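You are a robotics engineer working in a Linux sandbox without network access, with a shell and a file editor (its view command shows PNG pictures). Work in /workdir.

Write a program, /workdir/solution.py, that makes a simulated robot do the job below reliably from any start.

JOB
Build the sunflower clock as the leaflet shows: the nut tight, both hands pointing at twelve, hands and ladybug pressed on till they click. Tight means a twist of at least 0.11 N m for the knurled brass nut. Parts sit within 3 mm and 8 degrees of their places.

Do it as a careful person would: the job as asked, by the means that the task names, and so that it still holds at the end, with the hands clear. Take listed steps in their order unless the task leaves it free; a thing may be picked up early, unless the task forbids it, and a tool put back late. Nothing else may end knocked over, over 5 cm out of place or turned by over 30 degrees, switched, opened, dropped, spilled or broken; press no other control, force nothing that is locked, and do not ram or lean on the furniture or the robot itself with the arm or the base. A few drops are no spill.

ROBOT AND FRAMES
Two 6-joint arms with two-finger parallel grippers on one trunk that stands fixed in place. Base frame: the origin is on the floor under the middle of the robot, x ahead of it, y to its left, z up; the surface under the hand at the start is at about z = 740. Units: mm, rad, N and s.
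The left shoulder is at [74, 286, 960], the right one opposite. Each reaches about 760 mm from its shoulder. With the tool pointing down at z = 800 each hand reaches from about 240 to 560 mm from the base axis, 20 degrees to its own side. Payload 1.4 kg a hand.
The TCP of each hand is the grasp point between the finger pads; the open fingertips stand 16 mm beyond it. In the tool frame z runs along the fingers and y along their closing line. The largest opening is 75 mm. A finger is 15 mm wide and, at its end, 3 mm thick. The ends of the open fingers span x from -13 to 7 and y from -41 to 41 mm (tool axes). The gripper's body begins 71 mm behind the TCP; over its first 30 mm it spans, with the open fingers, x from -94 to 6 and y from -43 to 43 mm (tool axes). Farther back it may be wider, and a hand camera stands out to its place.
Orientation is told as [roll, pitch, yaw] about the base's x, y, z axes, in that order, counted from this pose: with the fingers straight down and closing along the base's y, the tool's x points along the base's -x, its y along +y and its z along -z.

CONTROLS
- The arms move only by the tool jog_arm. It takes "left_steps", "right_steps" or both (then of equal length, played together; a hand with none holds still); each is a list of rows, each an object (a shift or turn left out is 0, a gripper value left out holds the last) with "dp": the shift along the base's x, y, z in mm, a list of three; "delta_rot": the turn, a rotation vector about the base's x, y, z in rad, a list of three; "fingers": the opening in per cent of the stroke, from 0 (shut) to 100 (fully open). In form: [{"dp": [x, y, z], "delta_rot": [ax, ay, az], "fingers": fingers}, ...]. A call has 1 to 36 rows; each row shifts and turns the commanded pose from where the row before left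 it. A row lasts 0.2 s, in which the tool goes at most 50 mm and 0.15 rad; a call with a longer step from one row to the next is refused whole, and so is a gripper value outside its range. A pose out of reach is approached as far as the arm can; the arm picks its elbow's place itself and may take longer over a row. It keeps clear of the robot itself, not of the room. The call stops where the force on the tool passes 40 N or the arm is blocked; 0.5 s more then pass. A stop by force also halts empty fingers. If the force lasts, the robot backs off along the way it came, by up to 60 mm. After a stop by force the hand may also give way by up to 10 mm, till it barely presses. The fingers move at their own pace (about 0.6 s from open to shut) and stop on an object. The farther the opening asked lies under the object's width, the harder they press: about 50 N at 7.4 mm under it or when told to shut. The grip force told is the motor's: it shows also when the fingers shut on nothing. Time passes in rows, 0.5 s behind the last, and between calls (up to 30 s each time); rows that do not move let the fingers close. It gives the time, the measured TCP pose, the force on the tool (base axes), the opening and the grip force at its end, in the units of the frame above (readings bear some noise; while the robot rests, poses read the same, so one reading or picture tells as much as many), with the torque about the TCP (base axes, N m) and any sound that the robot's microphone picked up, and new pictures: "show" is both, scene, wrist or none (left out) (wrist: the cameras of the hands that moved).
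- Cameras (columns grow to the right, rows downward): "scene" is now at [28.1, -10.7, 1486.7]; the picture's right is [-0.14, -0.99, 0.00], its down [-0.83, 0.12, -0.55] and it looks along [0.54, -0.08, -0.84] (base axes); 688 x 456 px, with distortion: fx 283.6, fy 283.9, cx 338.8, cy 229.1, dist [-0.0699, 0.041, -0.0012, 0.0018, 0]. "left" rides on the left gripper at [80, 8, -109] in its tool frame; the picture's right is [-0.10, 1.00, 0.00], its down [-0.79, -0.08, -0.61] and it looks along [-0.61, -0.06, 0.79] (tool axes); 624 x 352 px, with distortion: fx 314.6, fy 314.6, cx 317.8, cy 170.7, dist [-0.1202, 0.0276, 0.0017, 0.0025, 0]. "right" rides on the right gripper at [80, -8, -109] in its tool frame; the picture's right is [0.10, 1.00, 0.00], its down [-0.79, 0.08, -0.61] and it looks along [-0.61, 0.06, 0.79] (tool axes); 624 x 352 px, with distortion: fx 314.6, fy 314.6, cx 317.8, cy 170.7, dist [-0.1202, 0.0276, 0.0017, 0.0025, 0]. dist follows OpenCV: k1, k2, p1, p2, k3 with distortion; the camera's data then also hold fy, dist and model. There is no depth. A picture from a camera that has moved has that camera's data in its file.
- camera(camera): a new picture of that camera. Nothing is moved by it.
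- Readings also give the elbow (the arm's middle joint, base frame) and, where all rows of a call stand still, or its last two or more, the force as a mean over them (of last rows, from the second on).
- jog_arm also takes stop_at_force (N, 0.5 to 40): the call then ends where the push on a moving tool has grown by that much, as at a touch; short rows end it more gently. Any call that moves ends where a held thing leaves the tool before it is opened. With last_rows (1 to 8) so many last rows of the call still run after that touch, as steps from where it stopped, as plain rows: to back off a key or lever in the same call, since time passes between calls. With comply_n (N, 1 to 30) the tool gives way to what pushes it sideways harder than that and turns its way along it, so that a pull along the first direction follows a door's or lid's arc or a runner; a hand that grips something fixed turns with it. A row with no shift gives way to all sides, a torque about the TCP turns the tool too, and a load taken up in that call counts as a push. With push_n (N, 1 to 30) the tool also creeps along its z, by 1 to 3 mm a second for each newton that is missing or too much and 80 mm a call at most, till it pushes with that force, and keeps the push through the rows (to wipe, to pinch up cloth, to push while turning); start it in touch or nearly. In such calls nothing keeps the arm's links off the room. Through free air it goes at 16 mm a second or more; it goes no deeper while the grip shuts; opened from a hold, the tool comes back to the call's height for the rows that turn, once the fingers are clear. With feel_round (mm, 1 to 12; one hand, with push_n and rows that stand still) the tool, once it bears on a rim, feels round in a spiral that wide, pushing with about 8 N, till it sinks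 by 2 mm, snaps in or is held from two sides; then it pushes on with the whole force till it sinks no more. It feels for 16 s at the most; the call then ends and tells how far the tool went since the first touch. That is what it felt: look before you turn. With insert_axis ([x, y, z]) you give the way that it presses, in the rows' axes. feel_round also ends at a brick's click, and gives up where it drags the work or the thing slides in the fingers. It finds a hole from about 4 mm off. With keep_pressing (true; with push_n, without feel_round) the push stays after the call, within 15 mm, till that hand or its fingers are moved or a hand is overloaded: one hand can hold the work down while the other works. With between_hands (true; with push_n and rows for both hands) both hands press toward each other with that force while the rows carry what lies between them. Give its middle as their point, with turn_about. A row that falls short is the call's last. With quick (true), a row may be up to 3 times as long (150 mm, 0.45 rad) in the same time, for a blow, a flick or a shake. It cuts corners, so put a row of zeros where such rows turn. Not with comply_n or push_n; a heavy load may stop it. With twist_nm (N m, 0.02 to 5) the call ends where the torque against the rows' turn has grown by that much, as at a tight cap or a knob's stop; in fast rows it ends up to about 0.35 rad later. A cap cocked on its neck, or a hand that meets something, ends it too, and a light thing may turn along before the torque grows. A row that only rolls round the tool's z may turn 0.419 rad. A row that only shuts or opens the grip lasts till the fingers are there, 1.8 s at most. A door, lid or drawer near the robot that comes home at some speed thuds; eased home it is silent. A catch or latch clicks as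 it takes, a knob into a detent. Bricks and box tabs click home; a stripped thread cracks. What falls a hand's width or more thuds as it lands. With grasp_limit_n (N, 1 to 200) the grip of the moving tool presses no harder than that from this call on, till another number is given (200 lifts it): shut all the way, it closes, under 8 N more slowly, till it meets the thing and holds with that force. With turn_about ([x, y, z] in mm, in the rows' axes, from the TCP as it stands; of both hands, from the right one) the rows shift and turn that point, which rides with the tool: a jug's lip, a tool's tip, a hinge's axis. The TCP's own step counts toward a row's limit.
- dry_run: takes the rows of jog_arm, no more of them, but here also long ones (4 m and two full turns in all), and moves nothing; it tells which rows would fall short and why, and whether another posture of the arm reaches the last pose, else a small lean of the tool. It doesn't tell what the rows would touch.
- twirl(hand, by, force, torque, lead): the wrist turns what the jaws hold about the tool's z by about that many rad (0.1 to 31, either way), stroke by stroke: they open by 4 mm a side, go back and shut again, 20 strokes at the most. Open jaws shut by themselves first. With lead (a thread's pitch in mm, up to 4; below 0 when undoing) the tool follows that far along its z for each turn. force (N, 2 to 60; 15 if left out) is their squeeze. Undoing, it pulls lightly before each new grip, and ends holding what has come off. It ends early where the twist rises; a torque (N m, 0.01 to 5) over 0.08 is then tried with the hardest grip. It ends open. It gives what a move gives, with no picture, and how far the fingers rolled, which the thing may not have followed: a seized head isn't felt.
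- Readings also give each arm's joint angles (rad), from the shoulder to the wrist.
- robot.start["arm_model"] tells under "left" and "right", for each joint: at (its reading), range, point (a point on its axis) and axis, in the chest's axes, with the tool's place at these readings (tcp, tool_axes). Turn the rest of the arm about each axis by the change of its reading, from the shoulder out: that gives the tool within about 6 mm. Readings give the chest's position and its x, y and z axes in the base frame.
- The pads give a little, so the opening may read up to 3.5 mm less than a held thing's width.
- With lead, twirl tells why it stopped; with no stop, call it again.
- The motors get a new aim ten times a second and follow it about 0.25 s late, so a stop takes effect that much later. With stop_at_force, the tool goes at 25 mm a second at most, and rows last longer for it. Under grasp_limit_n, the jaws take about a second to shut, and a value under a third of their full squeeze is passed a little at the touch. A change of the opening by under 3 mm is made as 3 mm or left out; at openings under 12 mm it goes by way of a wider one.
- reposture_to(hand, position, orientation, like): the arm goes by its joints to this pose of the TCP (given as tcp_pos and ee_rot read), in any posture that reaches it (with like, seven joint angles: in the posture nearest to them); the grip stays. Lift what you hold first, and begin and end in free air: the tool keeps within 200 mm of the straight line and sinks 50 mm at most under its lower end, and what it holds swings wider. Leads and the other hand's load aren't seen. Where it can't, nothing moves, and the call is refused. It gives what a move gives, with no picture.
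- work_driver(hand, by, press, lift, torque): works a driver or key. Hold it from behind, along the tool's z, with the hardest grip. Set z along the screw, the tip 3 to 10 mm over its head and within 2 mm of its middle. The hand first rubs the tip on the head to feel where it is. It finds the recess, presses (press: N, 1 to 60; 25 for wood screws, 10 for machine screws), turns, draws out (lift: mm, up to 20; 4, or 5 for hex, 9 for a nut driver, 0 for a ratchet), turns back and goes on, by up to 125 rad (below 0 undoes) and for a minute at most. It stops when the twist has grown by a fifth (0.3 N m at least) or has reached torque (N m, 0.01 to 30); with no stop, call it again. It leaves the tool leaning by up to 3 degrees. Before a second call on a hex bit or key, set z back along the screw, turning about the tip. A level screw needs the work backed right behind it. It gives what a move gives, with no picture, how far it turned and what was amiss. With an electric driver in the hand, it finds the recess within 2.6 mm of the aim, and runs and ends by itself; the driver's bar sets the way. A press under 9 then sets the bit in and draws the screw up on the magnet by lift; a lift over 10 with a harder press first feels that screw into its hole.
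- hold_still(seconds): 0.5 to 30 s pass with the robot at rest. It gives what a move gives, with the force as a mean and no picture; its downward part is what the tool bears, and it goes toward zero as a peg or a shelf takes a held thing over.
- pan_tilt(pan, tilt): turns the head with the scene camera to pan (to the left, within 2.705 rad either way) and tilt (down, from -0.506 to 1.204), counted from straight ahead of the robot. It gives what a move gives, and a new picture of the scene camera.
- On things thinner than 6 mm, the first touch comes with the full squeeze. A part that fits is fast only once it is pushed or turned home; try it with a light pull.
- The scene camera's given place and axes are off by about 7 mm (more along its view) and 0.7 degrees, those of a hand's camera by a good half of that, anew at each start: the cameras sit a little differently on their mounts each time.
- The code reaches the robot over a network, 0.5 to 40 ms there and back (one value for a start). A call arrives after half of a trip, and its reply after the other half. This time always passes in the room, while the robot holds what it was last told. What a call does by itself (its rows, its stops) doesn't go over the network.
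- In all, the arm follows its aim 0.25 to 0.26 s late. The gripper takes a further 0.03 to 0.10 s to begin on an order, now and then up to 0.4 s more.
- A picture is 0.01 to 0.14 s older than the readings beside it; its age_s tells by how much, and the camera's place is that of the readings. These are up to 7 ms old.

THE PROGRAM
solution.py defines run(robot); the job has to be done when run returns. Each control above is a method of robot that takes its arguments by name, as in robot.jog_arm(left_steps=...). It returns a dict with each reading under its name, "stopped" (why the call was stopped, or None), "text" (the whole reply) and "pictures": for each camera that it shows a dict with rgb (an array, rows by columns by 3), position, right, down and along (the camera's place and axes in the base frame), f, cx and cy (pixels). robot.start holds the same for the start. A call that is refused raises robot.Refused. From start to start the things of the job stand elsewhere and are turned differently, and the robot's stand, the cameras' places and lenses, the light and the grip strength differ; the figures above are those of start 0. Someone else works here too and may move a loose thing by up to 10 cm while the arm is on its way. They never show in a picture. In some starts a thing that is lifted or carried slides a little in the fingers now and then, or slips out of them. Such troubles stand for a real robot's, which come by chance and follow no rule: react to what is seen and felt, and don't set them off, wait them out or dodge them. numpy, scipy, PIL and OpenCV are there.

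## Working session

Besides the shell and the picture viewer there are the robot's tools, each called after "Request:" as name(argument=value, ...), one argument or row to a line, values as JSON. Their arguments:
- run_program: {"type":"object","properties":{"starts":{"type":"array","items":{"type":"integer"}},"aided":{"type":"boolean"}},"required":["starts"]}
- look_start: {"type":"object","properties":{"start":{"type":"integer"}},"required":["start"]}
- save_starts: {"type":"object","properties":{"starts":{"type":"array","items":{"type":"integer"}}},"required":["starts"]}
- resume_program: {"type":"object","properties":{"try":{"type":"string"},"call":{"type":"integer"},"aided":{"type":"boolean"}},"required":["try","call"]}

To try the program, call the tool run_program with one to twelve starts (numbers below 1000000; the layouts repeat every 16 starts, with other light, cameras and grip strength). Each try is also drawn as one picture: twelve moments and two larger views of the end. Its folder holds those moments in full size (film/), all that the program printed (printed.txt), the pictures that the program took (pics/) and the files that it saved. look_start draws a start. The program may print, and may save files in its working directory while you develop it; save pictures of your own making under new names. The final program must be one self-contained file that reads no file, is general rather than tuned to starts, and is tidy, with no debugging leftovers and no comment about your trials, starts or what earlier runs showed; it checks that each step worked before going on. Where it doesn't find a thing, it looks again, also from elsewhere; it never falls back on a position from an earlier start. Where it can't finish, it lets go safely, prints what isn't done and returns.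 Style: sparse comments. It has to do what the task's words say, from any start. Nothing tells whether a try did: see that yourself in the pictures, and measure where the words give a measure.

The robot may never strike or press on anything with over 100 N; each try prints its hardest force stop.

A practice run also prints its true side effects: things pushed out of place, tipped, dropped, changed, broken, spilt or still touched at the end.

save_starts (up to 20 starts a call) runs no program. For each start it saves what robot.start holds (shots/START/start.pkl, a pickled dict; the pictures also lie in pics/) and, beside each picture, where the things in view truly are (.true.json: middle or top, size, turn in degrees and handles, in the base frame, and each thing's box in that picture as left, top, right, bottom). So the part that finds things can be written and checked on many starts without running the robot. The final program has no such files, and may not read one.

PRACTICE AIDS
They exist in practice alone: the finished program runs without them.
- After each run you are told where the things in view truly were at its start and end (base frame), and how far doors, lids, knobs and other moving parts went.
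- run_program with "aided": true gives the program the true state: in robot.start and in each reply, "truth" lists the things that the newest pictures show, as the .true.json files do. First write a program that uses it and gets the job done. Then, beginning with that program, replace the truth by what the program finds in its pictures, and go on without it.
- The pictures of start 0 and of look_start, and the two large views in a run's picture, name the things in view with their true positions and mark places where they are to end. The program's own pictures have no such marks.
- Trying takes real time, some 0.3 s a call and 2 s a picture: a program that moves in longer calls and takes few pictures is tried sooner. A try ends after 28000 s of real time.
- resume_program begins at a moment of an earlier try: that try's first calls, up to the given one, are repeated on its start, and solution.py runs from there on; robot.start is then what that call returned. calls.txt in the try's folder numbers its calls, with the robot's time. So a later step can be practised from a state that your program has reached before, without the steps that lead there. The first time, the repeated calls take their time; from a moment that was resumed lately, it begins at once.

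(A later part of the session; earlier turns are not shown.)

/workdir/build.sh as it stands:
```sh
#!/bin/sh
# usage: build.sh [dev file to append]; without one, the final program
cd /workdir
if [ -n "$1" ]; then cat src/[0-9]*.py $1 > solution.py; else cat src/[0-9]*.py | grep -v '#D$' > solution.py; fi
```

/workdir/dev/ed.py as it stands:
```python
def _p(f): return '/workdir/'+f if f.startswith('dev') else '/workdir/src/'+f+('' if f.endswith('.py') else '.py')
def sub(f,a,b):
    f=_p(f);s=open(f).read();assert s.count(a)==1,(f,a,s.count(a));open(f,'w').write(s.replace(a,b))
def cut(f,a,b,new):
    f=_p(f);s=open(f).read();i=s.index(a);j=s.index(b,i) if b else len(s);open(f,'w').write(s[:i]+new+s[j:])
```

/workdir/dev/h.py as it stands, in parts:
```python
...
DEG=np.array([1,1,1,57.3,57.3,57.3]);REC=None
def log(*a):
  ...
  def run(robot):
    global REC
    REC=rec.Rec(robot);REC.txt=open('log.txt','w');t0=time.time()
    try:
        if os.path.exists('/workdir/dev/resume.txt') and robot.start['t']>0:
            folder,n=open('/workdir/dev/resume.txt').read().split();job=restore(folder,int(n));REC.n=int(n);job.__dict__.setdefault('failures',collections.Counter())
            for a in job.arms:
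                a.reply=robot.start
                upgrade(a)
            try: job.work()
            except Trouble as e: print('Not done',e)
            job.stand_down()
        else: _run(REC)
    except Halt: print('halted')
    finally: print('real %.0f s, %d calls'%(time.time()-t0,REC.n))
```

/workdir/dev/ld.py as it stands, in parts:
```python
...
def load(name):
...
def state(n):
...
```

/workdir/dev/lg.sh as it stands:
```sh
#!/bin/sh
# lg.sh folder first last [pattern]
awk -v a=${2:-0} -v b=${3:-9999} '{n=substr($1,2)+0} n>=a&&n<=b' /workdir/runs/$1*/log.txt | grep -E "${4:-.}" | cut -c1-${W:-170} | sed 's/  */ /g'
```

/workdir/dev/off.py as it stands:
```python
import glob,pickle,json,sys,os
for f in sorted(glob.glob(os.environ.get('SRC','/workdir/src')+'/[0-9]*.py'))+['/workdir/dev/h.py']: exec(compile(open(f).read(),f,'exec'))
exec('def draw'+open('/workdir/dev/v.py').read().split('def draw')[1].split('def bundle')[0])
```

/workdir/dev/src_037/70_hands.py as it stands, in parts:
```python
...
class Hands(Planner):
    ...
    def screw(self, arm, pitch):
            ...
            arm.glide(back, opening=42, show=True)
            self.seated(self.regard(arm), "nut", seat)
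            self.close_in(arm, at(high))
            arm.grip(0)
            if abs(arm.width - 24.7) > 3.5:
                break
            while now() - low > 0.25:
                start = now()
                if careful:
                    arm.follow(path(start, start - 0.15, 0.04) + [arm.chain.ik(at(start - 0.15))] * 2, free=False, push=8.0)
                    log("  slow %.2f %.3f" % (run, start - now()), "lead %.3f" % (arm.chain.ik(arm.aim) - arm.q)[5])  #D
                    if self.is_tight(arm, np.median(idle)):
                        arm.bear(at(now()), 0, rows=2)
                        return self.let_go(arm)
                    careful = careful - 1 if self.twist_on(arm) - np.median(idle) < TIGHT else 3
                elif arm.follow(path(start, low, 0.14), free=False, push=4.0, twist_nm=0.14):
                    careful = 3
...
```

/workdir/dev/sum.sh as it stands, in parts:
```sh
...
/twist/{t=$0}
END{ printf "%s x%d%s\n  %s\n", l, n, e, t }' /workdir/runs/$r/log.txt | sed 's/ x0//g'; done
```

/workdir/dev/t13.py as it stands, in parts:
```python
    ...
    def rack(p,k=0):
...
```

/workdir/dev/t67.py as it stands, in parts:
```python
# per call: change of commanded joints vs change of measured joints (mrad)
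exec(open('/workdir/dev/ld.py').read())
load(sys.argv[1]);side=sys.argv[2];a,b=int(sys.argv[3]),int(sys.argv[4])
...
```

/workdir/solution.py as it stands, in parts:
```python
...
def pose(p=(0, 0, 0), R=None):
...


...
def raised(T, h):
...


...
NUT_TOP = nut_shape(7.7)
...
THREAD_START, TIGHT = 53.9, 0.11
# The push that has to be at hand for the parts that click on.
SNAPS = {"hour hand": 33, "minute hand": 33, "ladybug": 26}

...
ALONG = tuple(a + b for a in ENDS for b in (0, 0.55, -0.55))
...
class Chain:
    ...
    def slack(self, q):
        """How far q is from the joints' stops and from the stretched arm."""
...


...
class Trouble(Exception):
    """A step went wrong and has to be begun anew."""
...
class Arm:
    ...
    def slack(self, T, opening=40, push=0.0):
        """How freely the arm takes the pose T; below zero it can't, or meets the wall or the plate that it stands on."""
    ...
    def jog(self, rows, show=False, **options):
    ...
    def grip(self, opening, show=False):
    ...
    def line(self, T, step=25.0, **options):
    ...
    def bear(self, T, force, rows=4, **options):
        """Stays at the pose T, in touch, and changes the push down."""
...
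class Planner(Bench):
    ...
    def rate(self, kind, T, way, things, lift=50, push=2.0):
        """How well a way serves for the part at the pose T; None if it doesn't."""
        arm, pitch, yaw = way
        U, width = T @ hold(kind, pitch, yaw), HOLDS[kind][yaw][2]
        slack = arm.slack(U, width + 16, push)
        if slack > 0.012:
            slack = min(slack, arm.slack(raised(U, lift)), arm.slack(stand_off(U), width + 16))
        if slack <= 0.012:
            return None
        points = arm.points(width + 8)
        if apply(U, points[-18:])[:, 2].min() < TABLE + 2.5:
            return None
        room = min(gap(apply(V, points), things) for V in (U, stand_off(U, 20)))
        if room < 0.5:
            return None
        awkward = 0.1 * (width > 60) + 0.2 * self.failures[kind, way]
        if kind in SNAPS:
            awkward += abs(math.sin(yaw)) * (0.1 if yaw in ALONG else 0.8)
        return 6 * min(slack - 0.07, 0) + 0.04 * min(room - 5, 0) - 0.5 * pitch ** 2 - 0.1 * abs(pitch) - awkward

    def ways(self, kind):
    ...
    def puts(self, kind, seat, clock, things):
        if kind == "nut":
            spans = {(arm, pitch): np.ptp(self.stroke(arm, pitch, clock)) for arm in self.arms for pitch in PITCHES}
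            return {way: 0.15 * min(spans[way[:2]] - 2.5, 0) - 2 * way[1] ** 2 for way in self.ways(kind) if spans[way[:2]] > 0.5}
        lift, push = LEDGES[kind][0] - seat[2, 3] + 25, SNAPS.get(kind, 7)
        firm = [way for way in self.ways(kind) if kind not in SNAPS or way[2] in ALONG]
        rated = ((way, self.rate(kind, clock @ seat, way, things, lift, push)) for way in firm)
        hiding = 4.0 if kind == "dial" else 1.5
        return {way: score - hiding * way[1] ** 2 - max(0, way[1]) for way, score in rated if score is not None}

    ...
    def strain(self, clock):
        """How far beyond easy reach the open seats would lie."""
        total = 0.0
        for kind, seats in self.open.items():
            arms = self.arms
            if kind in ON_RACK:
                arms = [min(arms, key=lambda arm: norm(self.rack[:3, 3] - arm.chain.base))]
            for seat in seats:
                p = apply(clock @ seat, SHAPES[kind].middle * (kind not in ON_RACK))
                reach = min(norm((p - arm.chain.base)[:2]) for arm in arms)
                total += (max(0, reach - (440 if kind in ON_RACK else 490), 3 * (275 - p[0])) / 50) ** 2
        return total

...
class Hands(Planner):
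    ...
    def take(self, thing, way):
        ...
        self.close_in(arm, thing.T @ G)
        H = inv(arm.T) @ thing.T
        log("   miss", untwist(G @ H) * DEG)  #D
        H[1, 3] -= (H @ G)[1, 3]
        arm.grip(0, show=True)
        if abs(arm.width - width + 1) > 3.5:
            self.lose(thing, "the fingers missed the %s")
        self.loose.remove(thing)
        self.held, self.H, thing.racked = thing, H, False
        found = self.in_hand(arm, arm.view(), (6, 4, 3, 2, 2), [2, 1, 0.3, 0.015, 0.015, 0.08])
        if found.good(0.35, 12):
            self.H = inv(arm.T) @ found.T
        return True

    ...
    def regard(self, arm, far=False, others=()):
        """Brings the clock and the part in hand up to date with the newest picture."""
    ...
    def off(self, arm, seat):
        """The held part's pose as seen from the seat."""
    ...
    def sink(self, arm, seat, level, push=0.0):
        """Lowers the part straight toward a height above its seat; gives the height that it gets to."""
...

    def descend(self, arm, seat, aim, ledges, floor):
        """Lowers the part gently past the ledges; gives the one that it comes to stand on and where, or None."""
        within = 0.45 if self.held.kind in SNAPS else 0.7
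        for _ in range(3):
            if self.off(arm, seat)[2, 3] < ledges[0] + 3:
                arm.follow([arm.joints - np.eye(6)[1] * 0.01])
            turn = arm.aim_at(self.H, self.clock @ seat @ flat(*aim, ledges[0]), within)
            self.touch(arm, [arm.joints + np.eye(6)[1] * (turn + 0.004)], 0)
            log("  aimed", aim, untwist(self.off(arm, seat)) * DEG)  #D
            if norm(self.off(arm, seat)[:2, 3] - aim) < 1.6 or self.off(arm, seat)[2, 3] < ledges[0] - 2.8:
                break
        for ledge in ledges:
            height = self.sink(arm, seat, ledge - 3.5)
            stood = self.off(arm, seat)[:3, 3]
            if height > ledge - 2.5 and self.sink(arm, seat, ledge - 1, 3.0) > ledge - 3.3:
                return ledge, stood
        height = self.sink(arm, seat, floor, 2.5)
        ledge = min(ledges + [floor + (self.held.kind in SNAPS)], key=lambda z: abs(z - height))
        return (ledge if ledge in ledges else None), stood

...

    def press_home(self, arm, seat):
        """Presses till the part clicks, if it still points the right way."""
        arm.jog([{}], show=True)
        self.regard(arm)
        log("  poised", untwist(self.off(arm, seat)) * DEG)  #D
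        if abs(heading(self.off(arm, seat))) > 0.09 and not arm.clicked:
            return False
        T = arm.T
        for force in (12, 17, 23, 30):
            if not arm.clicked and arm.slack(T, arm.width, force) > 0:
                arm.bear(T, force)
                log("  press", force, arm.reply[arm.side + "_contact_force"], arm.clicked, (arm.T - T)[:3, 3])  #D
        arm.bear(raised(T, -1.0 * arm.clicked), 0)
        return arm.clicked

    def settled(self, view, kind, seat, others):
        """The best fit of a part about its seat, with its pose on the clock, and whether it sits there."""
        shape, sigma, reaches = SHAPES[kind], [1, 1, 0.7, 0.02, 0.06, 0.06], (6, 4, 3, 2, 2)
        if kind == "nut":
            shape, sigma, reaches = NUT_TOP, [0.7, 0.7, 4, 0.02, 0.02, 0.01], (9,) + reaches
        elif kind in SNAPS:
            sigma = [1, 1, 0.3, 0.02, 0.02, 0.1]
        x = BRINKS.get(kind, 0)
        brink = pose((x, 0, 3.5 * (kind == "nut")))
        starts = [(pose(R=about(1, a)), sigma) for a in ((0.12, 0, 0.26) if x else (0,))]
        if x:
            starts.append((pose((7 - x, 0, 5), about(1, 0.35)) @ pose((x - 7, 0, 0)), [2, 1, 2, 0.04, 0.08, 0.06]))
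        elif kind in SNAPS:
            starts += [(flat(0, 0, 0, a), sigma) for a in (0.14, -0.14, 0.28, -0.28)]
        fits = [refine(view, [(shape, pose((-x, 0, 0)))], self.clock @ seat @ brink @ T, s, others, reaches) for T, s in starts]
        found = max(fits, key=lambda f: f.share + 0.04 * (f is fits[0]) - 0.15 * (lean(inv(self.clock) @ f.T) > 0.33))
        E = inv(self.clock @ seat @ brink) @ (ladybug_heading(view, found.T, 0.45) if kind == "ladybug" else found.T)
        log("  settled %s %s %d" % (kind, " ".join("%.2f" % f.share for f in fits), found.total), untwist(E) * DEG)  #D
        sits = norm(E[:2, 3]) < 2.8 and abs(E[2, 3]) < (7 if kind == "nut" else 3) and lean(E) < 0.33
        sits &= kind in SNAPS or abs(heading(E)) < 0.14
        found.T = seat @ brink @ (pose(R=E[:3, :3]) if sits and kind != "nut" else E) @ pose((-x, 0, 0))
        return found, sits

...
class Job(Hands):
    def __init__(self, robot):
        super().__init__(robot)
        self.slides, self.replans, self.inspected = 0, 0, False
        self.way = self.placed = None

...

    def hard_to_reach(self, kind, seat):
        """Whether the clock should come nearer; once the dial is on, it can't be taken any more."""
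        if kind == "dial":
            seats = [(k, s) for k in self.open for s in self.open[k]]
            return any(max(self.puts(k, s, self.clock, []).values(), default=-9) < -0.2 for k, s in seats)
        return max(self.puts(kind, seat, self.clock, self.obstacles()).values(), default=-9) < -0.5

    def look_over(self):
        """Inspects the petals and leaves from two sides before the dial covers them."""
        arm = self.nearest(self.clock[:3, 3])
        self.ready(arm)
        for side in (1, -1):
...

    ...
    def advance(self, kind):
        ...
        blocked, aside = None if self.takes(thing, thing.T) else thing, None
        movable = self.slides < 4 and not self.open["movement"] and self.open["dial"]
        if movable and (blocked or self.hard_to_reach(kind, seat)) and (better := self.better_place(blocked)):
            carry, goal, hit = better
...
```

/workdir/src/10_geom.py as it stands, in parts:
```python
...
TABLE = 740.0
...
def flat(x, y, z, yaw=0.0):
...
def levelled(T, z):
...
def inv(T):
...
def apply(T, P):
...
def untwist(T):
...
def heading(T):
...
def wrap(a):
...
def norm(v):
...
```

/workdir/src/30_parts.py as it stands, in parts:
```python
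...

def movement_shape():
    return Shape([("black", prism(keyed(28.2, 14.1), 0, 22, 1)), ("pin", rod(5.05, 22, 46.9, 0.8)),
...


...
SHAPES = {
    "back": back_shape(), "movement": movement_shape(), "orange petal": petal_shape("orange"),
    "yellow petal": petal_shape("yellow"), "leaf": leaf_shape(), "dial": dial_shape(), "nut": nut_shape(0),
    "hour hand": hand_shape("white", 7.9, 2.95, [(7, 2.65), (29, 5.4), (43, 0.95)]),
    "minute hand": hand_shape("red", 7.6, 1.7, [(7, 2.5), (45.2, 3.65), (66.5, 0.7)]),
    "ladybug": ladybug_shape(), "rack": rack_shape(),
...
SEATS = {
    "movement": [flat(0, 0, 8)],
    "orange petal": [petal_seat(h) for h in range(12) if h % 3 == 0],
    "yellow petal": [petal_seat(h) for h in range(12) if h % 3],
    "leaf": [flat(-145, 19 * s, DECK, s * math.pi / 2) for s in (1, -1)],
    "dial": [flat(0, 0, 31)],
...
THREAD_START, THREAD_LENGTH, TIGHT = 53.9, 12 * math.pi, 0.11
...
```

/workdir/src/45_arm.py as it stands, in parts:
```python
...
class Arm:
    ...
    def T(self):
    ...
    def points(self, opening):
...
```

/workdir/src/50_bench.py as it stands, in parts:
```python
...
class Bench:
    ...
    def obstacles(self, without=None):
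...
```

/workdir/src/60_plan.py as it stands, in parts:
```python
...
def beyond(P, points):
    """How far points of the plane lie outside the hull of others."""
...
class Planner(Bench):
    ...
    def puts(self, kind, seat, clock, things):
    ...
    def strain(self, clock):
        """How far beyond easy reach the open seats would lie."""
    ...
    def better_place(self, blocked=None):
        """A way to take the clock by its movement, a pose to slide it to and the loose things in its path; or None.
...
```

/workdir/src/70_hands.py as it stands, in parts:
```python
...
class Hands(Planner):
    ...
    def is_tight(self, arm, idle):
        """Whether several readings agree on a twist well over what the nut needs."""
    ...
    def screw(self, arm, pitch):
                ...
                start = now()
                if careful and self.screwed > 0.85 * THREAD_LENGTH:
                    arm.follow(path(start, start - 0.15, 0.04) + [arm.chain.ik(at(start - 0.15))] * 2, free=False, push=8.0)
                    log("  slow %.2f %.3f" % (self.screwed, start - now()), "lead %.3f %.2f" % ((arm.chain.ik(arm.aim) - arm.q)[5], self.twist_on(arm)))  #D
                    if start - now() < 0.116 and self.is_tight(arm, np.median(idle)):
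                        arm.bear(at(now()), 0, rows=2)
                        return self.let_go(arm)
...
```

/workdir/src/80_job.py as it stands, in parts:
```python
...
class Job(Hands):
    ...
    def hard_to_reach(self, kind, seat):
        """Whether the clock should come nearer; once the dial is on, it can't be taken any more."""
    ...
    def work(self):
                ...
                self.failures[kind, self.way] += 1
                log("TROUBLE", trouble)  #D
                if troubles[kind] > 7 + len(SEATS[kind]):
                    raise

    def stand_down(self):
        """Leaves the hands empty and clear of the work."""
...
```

```bash
cd /workdir && cat > /tmp/c.py <<'E'
exec(open('/workdir/dev/ld.py').read())
import re
for name in ('046_start116',):
    load(name);L=open(FOLDER+'/log.txt').read().split('\n')
    n=[int(re.match(r'\[(\d+)',l).group(1)) for l in L if 'PLAN dial' in l][0]
    J=state(n);seat=SEATS['ladybug'][0]
    print(name,n,J.clock[:3,3],(J.clock@seat)[:3,3],heading(J.clock),J.strain(J.clock),J.hard_to_reach('dial',None),J.slides)
    print([(t.kind,t.T[:2,3]) for t in J.loose],J.rack[:3,3],[T[:3,3] for T in J.fixtures.values()])
    print(J.better_place())
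    clock=levelled(J.clock,TABLE)
    here=J.puts("movement",SEATS['movement'][0],clock,J.obstacles()[:1]+J.obstacles()[2:])
    print(len(here))
    goals=[flat(*(clock[:3, 3] + [x, y, 0]), heading(clock) + a) for x in range(-140, 61, 20) for y in range(-120, 121, 20) for a in (0, 0.4, -0.4, 0.9, -0.9, 1.5, -1.5)]
    costs = [J.strain(T) + norm((T - clock)[:2, 3]) / 100 + abs(wrap(heading(T) - heading(clock))) for T in goals]
    mine = [(s, T) for s, T in J.built if s is not SHAPES["movement"]]
    now=np.vstack([apply(T, s.points[s.points[:, 2] < 0.1][::3]) for s, T in mine])
    for k in np.argsort(costs)[:8]: print('%.2f'%costs[k],untwist(inv(clock)@goals[k])*DEG,beyond(apply(goals[k], now), J.ground).max())
    print(beyond(apply(clock, now), J.ground).max())
    print(J.ground[ConvexHull(J.ground).vertices])
E
python /tmp/c.py
```

```text
046_start116 294 [421.9 -43.5 741.8] [250.  -49.9 758.3] 0.03771896781322602 2.2845740683537636 False 0
[('nut', array([ 274.7, -349.3])), ('hour hand', array([ 318.7, -349.3])), ('minute hand', array([ 360.7, -349.3])), ('dial', array([ 513., -375.])), ('ladybug', array([310.3,  58.3]))] [ 318.7 -349.3  740. ] [array([681.2,  25.2, 740. ]), array([ 513., -375.,  740.])]
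((<__main__.Arm object at 0x7f6aeecb01a0>, 0.0, 0.0), array([[  1. ,  -0. ,   0. , 441.9],
       [  0. ,   1. ,   0. , -63.5],
       [  0. ,   0. ,   1. , 740. ],
       [  0. ,   0. ,   0. ,   1. ]]), [])
20
0.52 [ 19.2 -20.7   0.    0.    0.    0. ] -16.76179713272856
0.54 [ 18.5 -40.7   0.    0.    0.    0. ] -16.38268746001765
0.72 [ 17.7 -60.7   0.    0.    0.    0. ] -16.003577787306796
0.72 [ 0.   0.   0.   0.   0.  22.9] -9.328829411383197
0.82 [ 37.7 -61.5   0.    0.    0.    0. ] -35.99998436089035
0.84 [ 19.2 -20.7   0.    0.    0.   22.9] -28.946126312255984
0.84 [ 19.2 -20.7   0.    0.    0.  -22.9] -26.58978135645387
0.85 [ 18.5 -40.7   0.    0.    0.   22.9] -28.56701663954513
2.8554997681442273
[[ 688.5  316.4]
 [ 571.2  522.7]
 [ 568.1  523.5]
 [ 340.7  530.4]
 [ 328.5  530.7]
 [ 317.7  528.1]
 [ 309.7  522.4]
 [ 288.8  501.5]
 [ 267.8  406.8]
 [ 237.5  211.4]
 [ 236.6  201.7]
 [ 244.9 -239.2]
 [ 246.4 -268.4]
 [ 260.8 -418.8]
 [ 505.6 -443.7]
 [ 515.8 -444.4]
 [ 526.  -443.7]
 [ 536.  -441.7]
 [ 545.7 -438.4]
 [ 554.9 -433.9]
 [ 563.4 -428.2]
 [ 571.1 -421.5]
 [ 577.8 -413.8]
 [ 583.5 -405.3]
 [ 588.  -396.1]
 [ 591.3 -386.4]
 [ 593.3 -376.4]]
```

```bash
cd /workdir && python - <<'E'
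exec(open('/workdir/dev/ed.py').read())
sub('30_parts','''# The push that has to be at hand for the parts that click on.
SNAPS = {"hour hand": 33, "minute hand": 33, "ladybug": 26}''','''SNAPS, PRESSES = ("hour hand", "minute hand", "ladybug"), (12, 17, 23, 30)''')
sub('60_plan','LEDGES[kind][0] - seat[2, 3] + 25, SNAPS.get(kind, 7)','LEDGES[kind][0] - seat[2, 3] + 25, PRESSES[-1] if kind in SNAPS else 7')
sub('60_plan','''            awkward += abs(math.sin(yaw)) * (0.1 if yaw in ALONG else 0.8)
''','''            awkward += abs(math.sin(yaw)) * (0.1 if yaw in ALONG else 0.8)
            awkward += 0.5 * (push > 10 and arm.slack(pose((-7, 0, -3)) @ U, width, push) < 0)
''')
sub('60_plan','3 * (275 - p[0])','3 * (285 - p[0])')
cut('80_job','    def hard_to_reach','    def look_over','''    def hard_to_reach(self, kind, seat):
        return max(self.puts(kind, seat, self.clock, self.obstacles()).values(), default=-9) < -0.5

''')
sub('80_job','''        movable = self.slides < 4 and not self.open["movement"] and self.open["dial"]
        if movable and (blocked or self.hard_to_reach(kind, seat)) and (better := self.better_place(blocked)):''','''        # The clock can be slid by its movement, till the dial covers that.
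        movable = self.slides < 4 and not self.open["movement"] and self.open["dial"]
        if movable and (blocked or kind == "dial" or self.hard_to_reach(kind, seat)) and (better := self.better_place(blocked)):''')
sub('80_job','self.slides, self.replans, self.inspected = 0, 0, False','self.slides, self.replans, self.inspected, self.regripped = 0, 0, False, False')
sub('70_hands','self.held, self.H, thing.racked = thing, H, False','self.held, self.H, self.regripped, thing.racked = thing, H, False, False')
cut('70_hands','    def press_home','    def settled','''    def press_home(self, arm, seat):
        """Presses till the part clicks, if it still points the right way."""
        arm.jog([{}], show=True)
        self.regard(arm)
        log("  poised", untwist(self.off(arm, seat)) * DEG)  #D
        T, E = arm.T, self.off(arm, seat)
        if abs(heading(E)) > 0.09 and not arm.clicked:
            return False
        forces = [force for force in PRESSES if arm.slack(T, arm.width, force) > 0]
        for force in forces:
            if not arm.clicked:
                arm.bear(T, force)
                log("  press", force, arm.reply[arm.side + "_contact_force"], arm.clicked, (arm.T - T)[:3, 3])  #D
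        arm.bear(raised(T, -1.0 * arm.clicked), 0)
        if arm.clicked:
            return True
        if len(forces) < 3:
            raise Trouble("the %s can't be pressed hard enough as it is held" % self.held.kind)
        if self.held.kind == "ladybug" and E[2, 3] < 2 and not self.regripped:
            self.grip_higher(arm)
            return self.press_home(arm, seat)
        return False

    def grip_higher(self, arm):
        """Takes the part anew where it stands, in case the fingertips rest on the clock."""
        T = arm.T @ self.H
        arm.grip(arm.width + 7)
        arm.line(raised(arm.T, 2.5))
        arm.grip(0)
        log("  regripped", (inv(arm.T) @ T - self.H)[:3, 3], arm.width)  #D
        self.H, self.regripped = inv(arm.T) @ T, True

''')
sub('70_hands','''            if height > ledge - 2.5 and self.sink(arm, seat, ledge - 1, 3.0) > ledge - 3.3:
''','''            if height > ledge - 2.5 and self.stands(arm, seat, ledge):
''')
sub('70_hands','''    def descend(self, arm, seat, aim, ledges, floor):''','''    def stands(self, arm, seat, ledge):
        """Whether the part bears on the ledge when it is pushed down lightly."""
        height = self.off(arm, seat)[2, 3]
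        for deeper in (0, 1.5, 1.5):
            before, height = height, self.sink(arm, seat, min(ledge - 1, height - deeper), 3.0)
            log("   probe %.1f %.1f %.1f" % (ledge, before, height), arm.reply[arm.side + "_contact_force"])  #D
            if height < ledge - 3.3:
                return False
            if before - height < 1 and arm.reply[arm.side + "_contact_force"][2] > 3.5:
                break
        return True

    def descend(self, arm, seat, aim, ledges, floor):''')
sub('dev/h.py',"job.__dict__.setdefault('failures',collections.Counter())","job.__dict__.setdefault('failures',collections.Counter());job.__dict__.setdefault('screwed',0.0);job.__dict__.setdefault('regripped',False);exec(open('/workdir/dev/tweak.py').read())")
E
grep -n "SNAPS" src/*.py | cut -c1-160
cat > dev/tweak.py <<'E'
job.open['nut']=list(SEATS['nut']);job.threaded=True;job.screwed=3.6;job.built=[(s,T) for s,T in job.built if s is not NUT_TOP]
E
echo "/workdir/runs/046_start122 423" > dev/resume.txt; ./build.sh dev/h.py; python -c "import ast;ast.parse(open('solution.py').read())"; (time python dev/t54.py 52 49 > /tmp/t54a.txt) 2>&1 | grep real; cat /tmp/t54a.txt
```

```text
src/30_parts.py:123:SNAPS, PRESSES = ("hour hand", "minute hand", "ladybug"), (12, 17, 23, 30)
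src/50_bench.py:233:            firm = thing.kind in SNAPS or thing.kind == "nut"
src/60_plan.py:67:        if kind in SNAPS:
src/60_plan.py:86:        lift, push = LEDGES[kind][0] - seat[2, 3] + 25, PRESSES[-1] if kind in SNAPS else 7
src/60_plan.py:87:        firm = [way for way in self.ways(kind) if kind not in SNAPS or way[2] in ALONG]
src/70_hands.py:176:        within = 0.45 if self.held.kind in SNAPS else 0.7
src/70_hands.py:191:        ledge = min(ledges + [floor + (self.held.kind in SNAPS)], key=lambda z: abs(z - height))
src/70_hands.py:212:            elif ledge is None and (self.press_home(arm, seat) if kind in SNAPS else kind == "nut" or self.bed_in(arm, seat)):
src/70_hands.py:287:        elif kind in SNAPS:
src/70_hands.py:294:        elif kind in SNAPS:
src/70_hands.py:301:        sits &= kind in SNAPS or abs(heading(E)) < 0.14
src/80_job.py:144:            elif kind in SNAPS and self.placed != kind:
src/80_job.py:222:        if KINDS[shape] in SNAPS and abs(heading(T)) > math.radians(8):
real	0m42.824s
52 L4 r=447 h=2: | R | R R35 L L | L L L L L-13 L35 r35 L50 l63 R | R R | SLIDE(20,-40,23) R | R screw(r 0.00 4.1) | R | R | R 15s
49 L1 r=385 h=0: | R | R R20 R20 r63 R | R R R L35 L35 l R l50 R l20 R20 | R R | SLIDE(40,0,0) r-19 R | R screw(r 0.00 4.2) | R | R | r20 R 27s
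```

Request:
resume_program(
  try="046_start122",
  call=423,
  aided=true,
)

```text
start 122: the program ran to its end; ended at 1176 s after 173 calls; force stops 0; side effects: none; picture: runs/047_start122/film.png
truly, at the start (base frame, mm): green clock back middle [461.0, -100.0, 758.0], turned -90.0 degrees; black clock movement middle [663.0, -136.0, 772.0], turned 135.0 degrees; orange petal middle [374.0, 58.0, 747.0], turned 156.0 degrees; yellow petal middle [381.0, 173.0, 747.0], turned 100.0 degrees; yellow petal middle [400.0, 390.0, 747.0], turned 172.0 degrees; orange petal middle [593.0, 331.0, 747.0], turned 97.0 degrees; yellow petal middle [300.0, 208.0, 747.0], turned 33.0 degrees; yellow petal middle [357.0, 311.0, 747.0], turned 25.0 degrees; orange petal middle [661.0, -34.0, 747.0], turned 42.0 degrees; yellow petal middle [500.0, 118.0, 747.0], turned -103.0 degrees; yellow petal middle [512.0, 328.0, 747.0], turned -108.0 degrees; orange petal middle [571.0, 127.0, 747.0], turned -97.0 degrees; yellow petal middle [532.0, 231.0, 747.0], turned 27.0 degrees; yellow petal middle [664.0, 97.0, 747.0], turned 78.0 degrees; brown clock dial middle [648.0, -461.0, 771.0], turned -86.0 degrees; green leaf middle [313.0, -383.0, 747.0], turned 152.0 degrees
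truly, at the end (base frame, mm): green clock back middle [412.0, -99.0, 758.0], turned -128.0 degrees; orange petal middle [394.0, -199.0, 763.0], turned -131.0 degrees; yellow petal middle [482.0, -212.0, 763.0], turned -72.0 degrees; yellow petal middle [418.0, -46.0, 763.0], turned 108.0 degrees; orange petal middle [505.0, -59.0, 763.0], turned 51.0 degrees; yellow petal middle [538.0, -143.0, 763.0], turned -12.0 degrees; yellow petal middle [464.0, -41.0, 763.0], turned 79.0 degrees; orange petal middle [520.0, -185.0, 763.0], turned -41.0 degrees; yellow petal middle [367.0, -161.0, 763.0], turned -162.0 degrees; yellow petal middle [362.0, -115.0, 763.0], turned 168.0 degrees; orange petal middle [380.0, -74.0, 763.0], turned 142.0 degrees; yellow petal middle [437.0, -217.0, 763.0], turned -101.0 degrees; yellow petal middle [533.0, -97.0, 763.0], turned 18.0 degrees; brown clock dial middle [450.0, -130.0, 778.0], turned -129.0 degrees; green leaf middle [310.0, -74.0, 762.0], turned -128.0 degrees; green leaf middle [363.0, -6.0, 762.0], turned 52.0 degrees
real 1374 s, 596 calls
```

```bash
cd /workdir; W=130 dev/lg.sh 047_start122 0 9999 'PLAN|stop|stroke|slow|twist|settled|landed|probe|poised|press|regrip|TROUBLE'
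```

```text
[424] settled nut 0.62 76 [ 0.2 1. -1.2 -0.5 0.8 -0. ]
[427] stop 4.3 -0.02 stopped in row 10 (right hand)
[428] stop 4.6 -0.03 stopped in row 4 (right hand):
[429] stop 4.8 -0.00 stopped in row 3 (right hand):
[430] stop 4.9 -0.06 stopped in row 3 (right hand):
[431] stop 4.9 -0.05 stopped in row 3 (right hand):
[432] stop 5.1 -0.06 stopped in row 3 (right hand):
[433] stop 5.2 -0.08 stopped in row 3 (right hand):
[434] stop 5.2 -0.11 stopped in row 3 (right hand):
[435] stop 5.4 -0.07 stopped in row 3 (right hand):
[436] stop 5.4 -0.07 stopped in row 3 (right hand):
[437] stop 5.5 0.01 stopped in row 3 (right hand):
[438] stop 5.6 -0.04 stopped in row 3 (right hand):
[439] stop 5.7 -0.04 stopped in row 3 (right hand):
[440] stop 5.9 -0.14 stopped in row 2 (right hand):
[441] stop 6.0 -0.14 stopped in row 3 (right hand):
[442] stop 6.1 -0.12 stopped in row 3 (right hand):
[443] stop 6.2 -0.11 stopped in row 3 (right hand):
[444] stop 6.3 -0.15 stopped in row 3 (right hand):
[445] stop 6.4 -0.05 stopped in row 3 (right hand):
[446] stop 6.5 -0.09 stopped in row 3 (right hand):
[447] stop 6.6 -0.09 stopped in row 3 (right hand):
[448] stop 6.7 -0.04 stopped in row 3 (right hand):
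[449] stop 6.8 -0.10 stopped in row 3 (right hand):
[450] stop 6.9 -0.06 stopped in row 3 (right hand):
[451] stop 7.0 -0.09 stopped in row 3 (right hand):
[452] stop 7.1 -0.12 stopped in row 3 (right hand):
[453] stop 7.2 -0.12 stopped in row 3 (right hand):
[454] stop 7.3 -0.06 stopped in row 3 (right hand):
[455] stop 7.4 -0.07 stopped in row 3 (right hand):
[456] stop 7.5 -0.12 stopped in row 3 (right hand):
[457] stop 7.6 -0.07 stopped in row 3 (right hand):
[458] stop 7.8 -0.04 stopped in row 3 (right hand):
[459] stop 7.9 -0.12 stopped in row 3 (right hand):
[460] stop 8.1 -0.03 stopped in row 3 (right hand):
[461] stop 8.2 -0.12 stopped in row 3 (right hand):
[462] stop 8.2 0.04 stopped in row 3 (right hand):
[465] TROUBLE the clock isn't where it was
[472] settled nut 0.70 75 [ 0.5 -0. 0.2 -0.2 0.9 0. ]
[475] stroke 12.5 0.02 [ 3.8 -2. 2. ]
[478] settled nut 0.70 75 [ 0.6 0.4 -0.8 -0.3 1. -0. ]
[481] stroke 16.6 0.04 [ 4.8 -2.1 1.5]
[484] settled nut 0.57 75 [ 0.5 0.4 -1.2 -0.1 0.9 -0. ]
[487] stroke 20.8 0.05 [ 3.9 -1.9 1.3]
[490] settled nut 0.57 75 [ 0.6 0.1 -2. -0.2 1. 0. ]
[493] stroke 25.0 0.09 [ 4. -1.7 1.4]
[496] settled nut 0.69 75 [ 0.6 0.3 -2.4 -0.1 0.6 0. ]
[499] stroke 29.2 0.04 [ 4.9 -2.4 1.4]
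[502] settled nut 0.74 75 [ 0.7 0.3 -3. -0.3 0.8 -0. ]
[505] stroke 33.4 0.03 [ 5.2 -1.8 0.9]
[508] settled nut 0.81 75 [ 0.6 0.5 -3.3 -0.3 0.5 -0. ]
[514] stroke 37.6 0.06 [ 6.3 -2.6 1.6]
[517] settled nut 0.79 76 [ 0.9 0.4 -4. -0.3 1.1 0. ]
[520] stop 37.9 -0.02 stopped in row 5 (right hand):
[521] slow 37.94 0.140 lead 0.012 0.05
[522] slow 38.08 0.130 lead 0.021 0.07
[523] slow 38.21 0.124 lead 0.027 0.12
[524] stop 38.5 0.01 stopped in row 4 (right hand):
[525] slow 38.52 0.111 lead 0.036 0.37
[529] twist [33. 23. 22.1 24.1 20.1] False
[532] PLAN hour hand [ 413.5 -476.5] ('right', 0.0, 0) seat [0. 0.] via None
[545] probe 7.8 8.6 4.6 [-0.3, 0.7, 1.2]
[546] probe 7.8 4.6 1.5 [2.9, 1.0, 6.2]
[547] landed None [-0.1 0.5 8.6] [-1. -0.1 1.2 0.1 1.5 0.1] [1.0, 0.0, 6.0] False
[548] poised [-0.7 0.2 2.6 -0. 1.3 -0. ]
[549] press 12 [1.4, 1.5, 11.5] False [ 0.2 -0.7 -1.2]
[550] press 17 [-0.2, 0.2, 12.1] False [ 0. -0.8 -1.6]
[551] press 23 [-1.8, -0.2, 17.9] True [ 0.1 -1.2 -3.6]
[554] settled hour hand 0.82 0.82 0.82 0.36 0.36 88 [-0. 0.3 0. -0.1 -0.3 0.2]
[554] PLAN minute hand [ 455.2 -472.5] ('right', 0.0, 0) seat [0. 0.] via None
[568] landed None [-1. -0.2 3.8] [-0.8 0.1 1.1 0.1 1.2 -0. ] [-1.6, -0.7, 5.2] False
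[569] poised [-0.6 -0. 2. 0.1 1.2 -0.1]
[570] press 12 [-0.9, -0.3, 12.2] False [-0.1 -0.6 -1.1]
[571] press 17 [1.2, -0.1, 13.7] True [ 0.1 -0.5 -2.4]
[574] settled minute hand 0.87 0.86 0.87 0.43 0.40 114 [ 0. 0.4 0.1 -0.2 -0.1 -0.6]
[574] PLAN ladybug [ 622.3 -238.7] ('right', -0.5, 3.69) seat [-172. 0.] via [ 330. -220.]
[575] PLAN ladybug [ 629.2 -241.4] ('right', 0.19, 2.59) seat [-172. 0.] via None
[588] probe 7.5 6.5 1.3 [-1.5, 0.2, 1.7]
[589] landed None [-0.3 0.8 6.5] [-1.5 0.8 0.8 -0.5 0.7 0. ] [-0.9, -0.9, 4.3] False
[590] poised [-0.9 0.1 2. -0.6 1.1 0. ]
[591] press 12 [0.0, 0.8, 12.2] False [-1.1 1.4 -1.3]
[592] press 17 [-0.3, -0.4, 13.5] True [-1.5 1.2 -2.7]
[595] settled ladybug 0.72 0.56 0.71 0.62 0.53 53 [-0.5 -0.5 -0. 0.1 -0. -1.3]
```

```bash
cd /workdir && rm dev/resume.txt && echo "" > dev/tweak.py && python - <<'E'
exec(open('/workdir/dev/ed.py').read())
sub('70_hands','if careful and self.screwed > 0.85 * THREAD_LENGTH:','if careful:')
sub('70_hands','''                    if start - now() < 0.116 and self.is_tight(arm, np.median(idle)):
''','''                    down, held_back = self.screwed > 0.9 * THREAD_LENGTH, start - now() < 0.116
                    if down and held_back and self.is_tight(arm, np.median(idle)):
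''')
sub('80_job','''                log("TROUBLE", trouble)  #D
                if troubles[kind] > 7 + len(SEATS[kind]):
                    raise
''','''                log("TROUBLE", trouble)  #D
                if troubles[kind] > 7 + len(SEATS[kind]):
                    raise
                print("Trying again: %s." % trouble)
''')
E
sed -n '/def screw/,$p' src/70_hands.py; cat runs/046*/printed.txt; nproc; uptime
```

```text
    def screw(self, arm, pitch):
        """Runs the nut down its thread stroke by stroke, and tightens it."""
        seat, G = SEATS["nut"][0], hold("nut", pitch, 0)
        low, high = self.stroke(arm, pitch, self.clock)
        idle, careful, most = [0.04], 0, self.screwed + 2 * THREAD_LENGTH

        def at(yaw, h=0.0):
            return flat(*(self.clock @ seat)[:3, 3], yaw) @ raised(G, h)

        def path(a, b, step, h=0.0):
            return [arm.chain.ik(at(yaw, h)) for yaw in np.linspace(a, b, max(1, math.ceil(abs(b - a) / step)) + 1)[1:]]

        def now():
            return (low + high) / 2 + wrap(heading(arm.T @ inv(G)) - (low + high) / 2)

        while self.screwed < most:
            back = arm.straight(arm.T, at(now(), 10), 10) + path(now(), high, 0.14, 10) + [arm.chain.ik(at(high, 9))]
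            arm.glide(back, opening=42, show=True)
            self.regard(arm)
            self.seated(arm.view(), "nut", seat)  #D
            self.close_in(arm, at(high))
            arm.grip(0)
            if abs(arm.width - 24.7) > 3.5:
                break
            while now() - low > 0.25 and self.screwed < most:
                start = now()
                if careful:
                    arm.follow(path(start, start - 0.15, 0.04) + [arm.chain.ik(at(start - 0.15))] * 2, free=False, push=8.0)
                    log("  slow %.2f %.3f" % (self.screwed, start - now()), "lead %.3f %.2f" % ((arm.chain.ik(arm.aim) - arm.q)[5], self.twist_on(arm)))  #D
                    down, held_back = self.screwed > 0.9 * THREAD_LENGTH, start - now() < 0.116
                    if down and held_back and self.is_tight(arm, np.median(idle)):
                        arm.bear(at(now()), 0, rows=2)
                        return self.let_go(arm)
                    careful = careful - 1 if self.twist_on(arm) - np.median(idle) < TIGHT else 3
                elif arm.follow(path(start, low, 0.14), free=False, push=4.0, twist_nm=0.14):
                    careful = 3
                    log("  stop %.1f %.2f" % (self.screwed + start - now(), self.twist_on(arm)), arm.reply["stopped"][:30] if arm.reply["stopped"] else "")  #D
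                else:
                    careful = 3 * (self.twist_on(arm) - np.median(idle) > TIGHT)
                    idle.append(self.twist_on(arm))
                    log("  stroke %.1f %.2f" % (self.screwed + start - now(), self.twist_on(arm)), (inv(at(now())) @ arm.T)[:3, 3])  #D
                self.screwed += max(0.1, start - now())
            arm.bear(at(now()), 0, rows=1)
            arm.grip(42)
        self.threaded, self.lost = False, apply(self.clock, seat[:3, 3])
        raise Trouble("the nut doesn't take the thread")
halted
real 3574 s, 971 calls
real 2416 s, 589 calls
real 2631 s, 633 calls
halted
real 4034 s, 982 calls
real 1976 s, 509 calls
real 2266 s, 594 calls
real 2026 s, 524 calls
real 2646 s, 648 calls
2
 21:59:50 up 17:03,  0 users,  load average: 0.04, 0.08, 0.02
```

```bash
cd /workdir && ./build.sh && python dev/lint.py; ./build.sh dev/h.py && cp -r src old/src_048
```

```text
unused global run
undefined set()
long []
```

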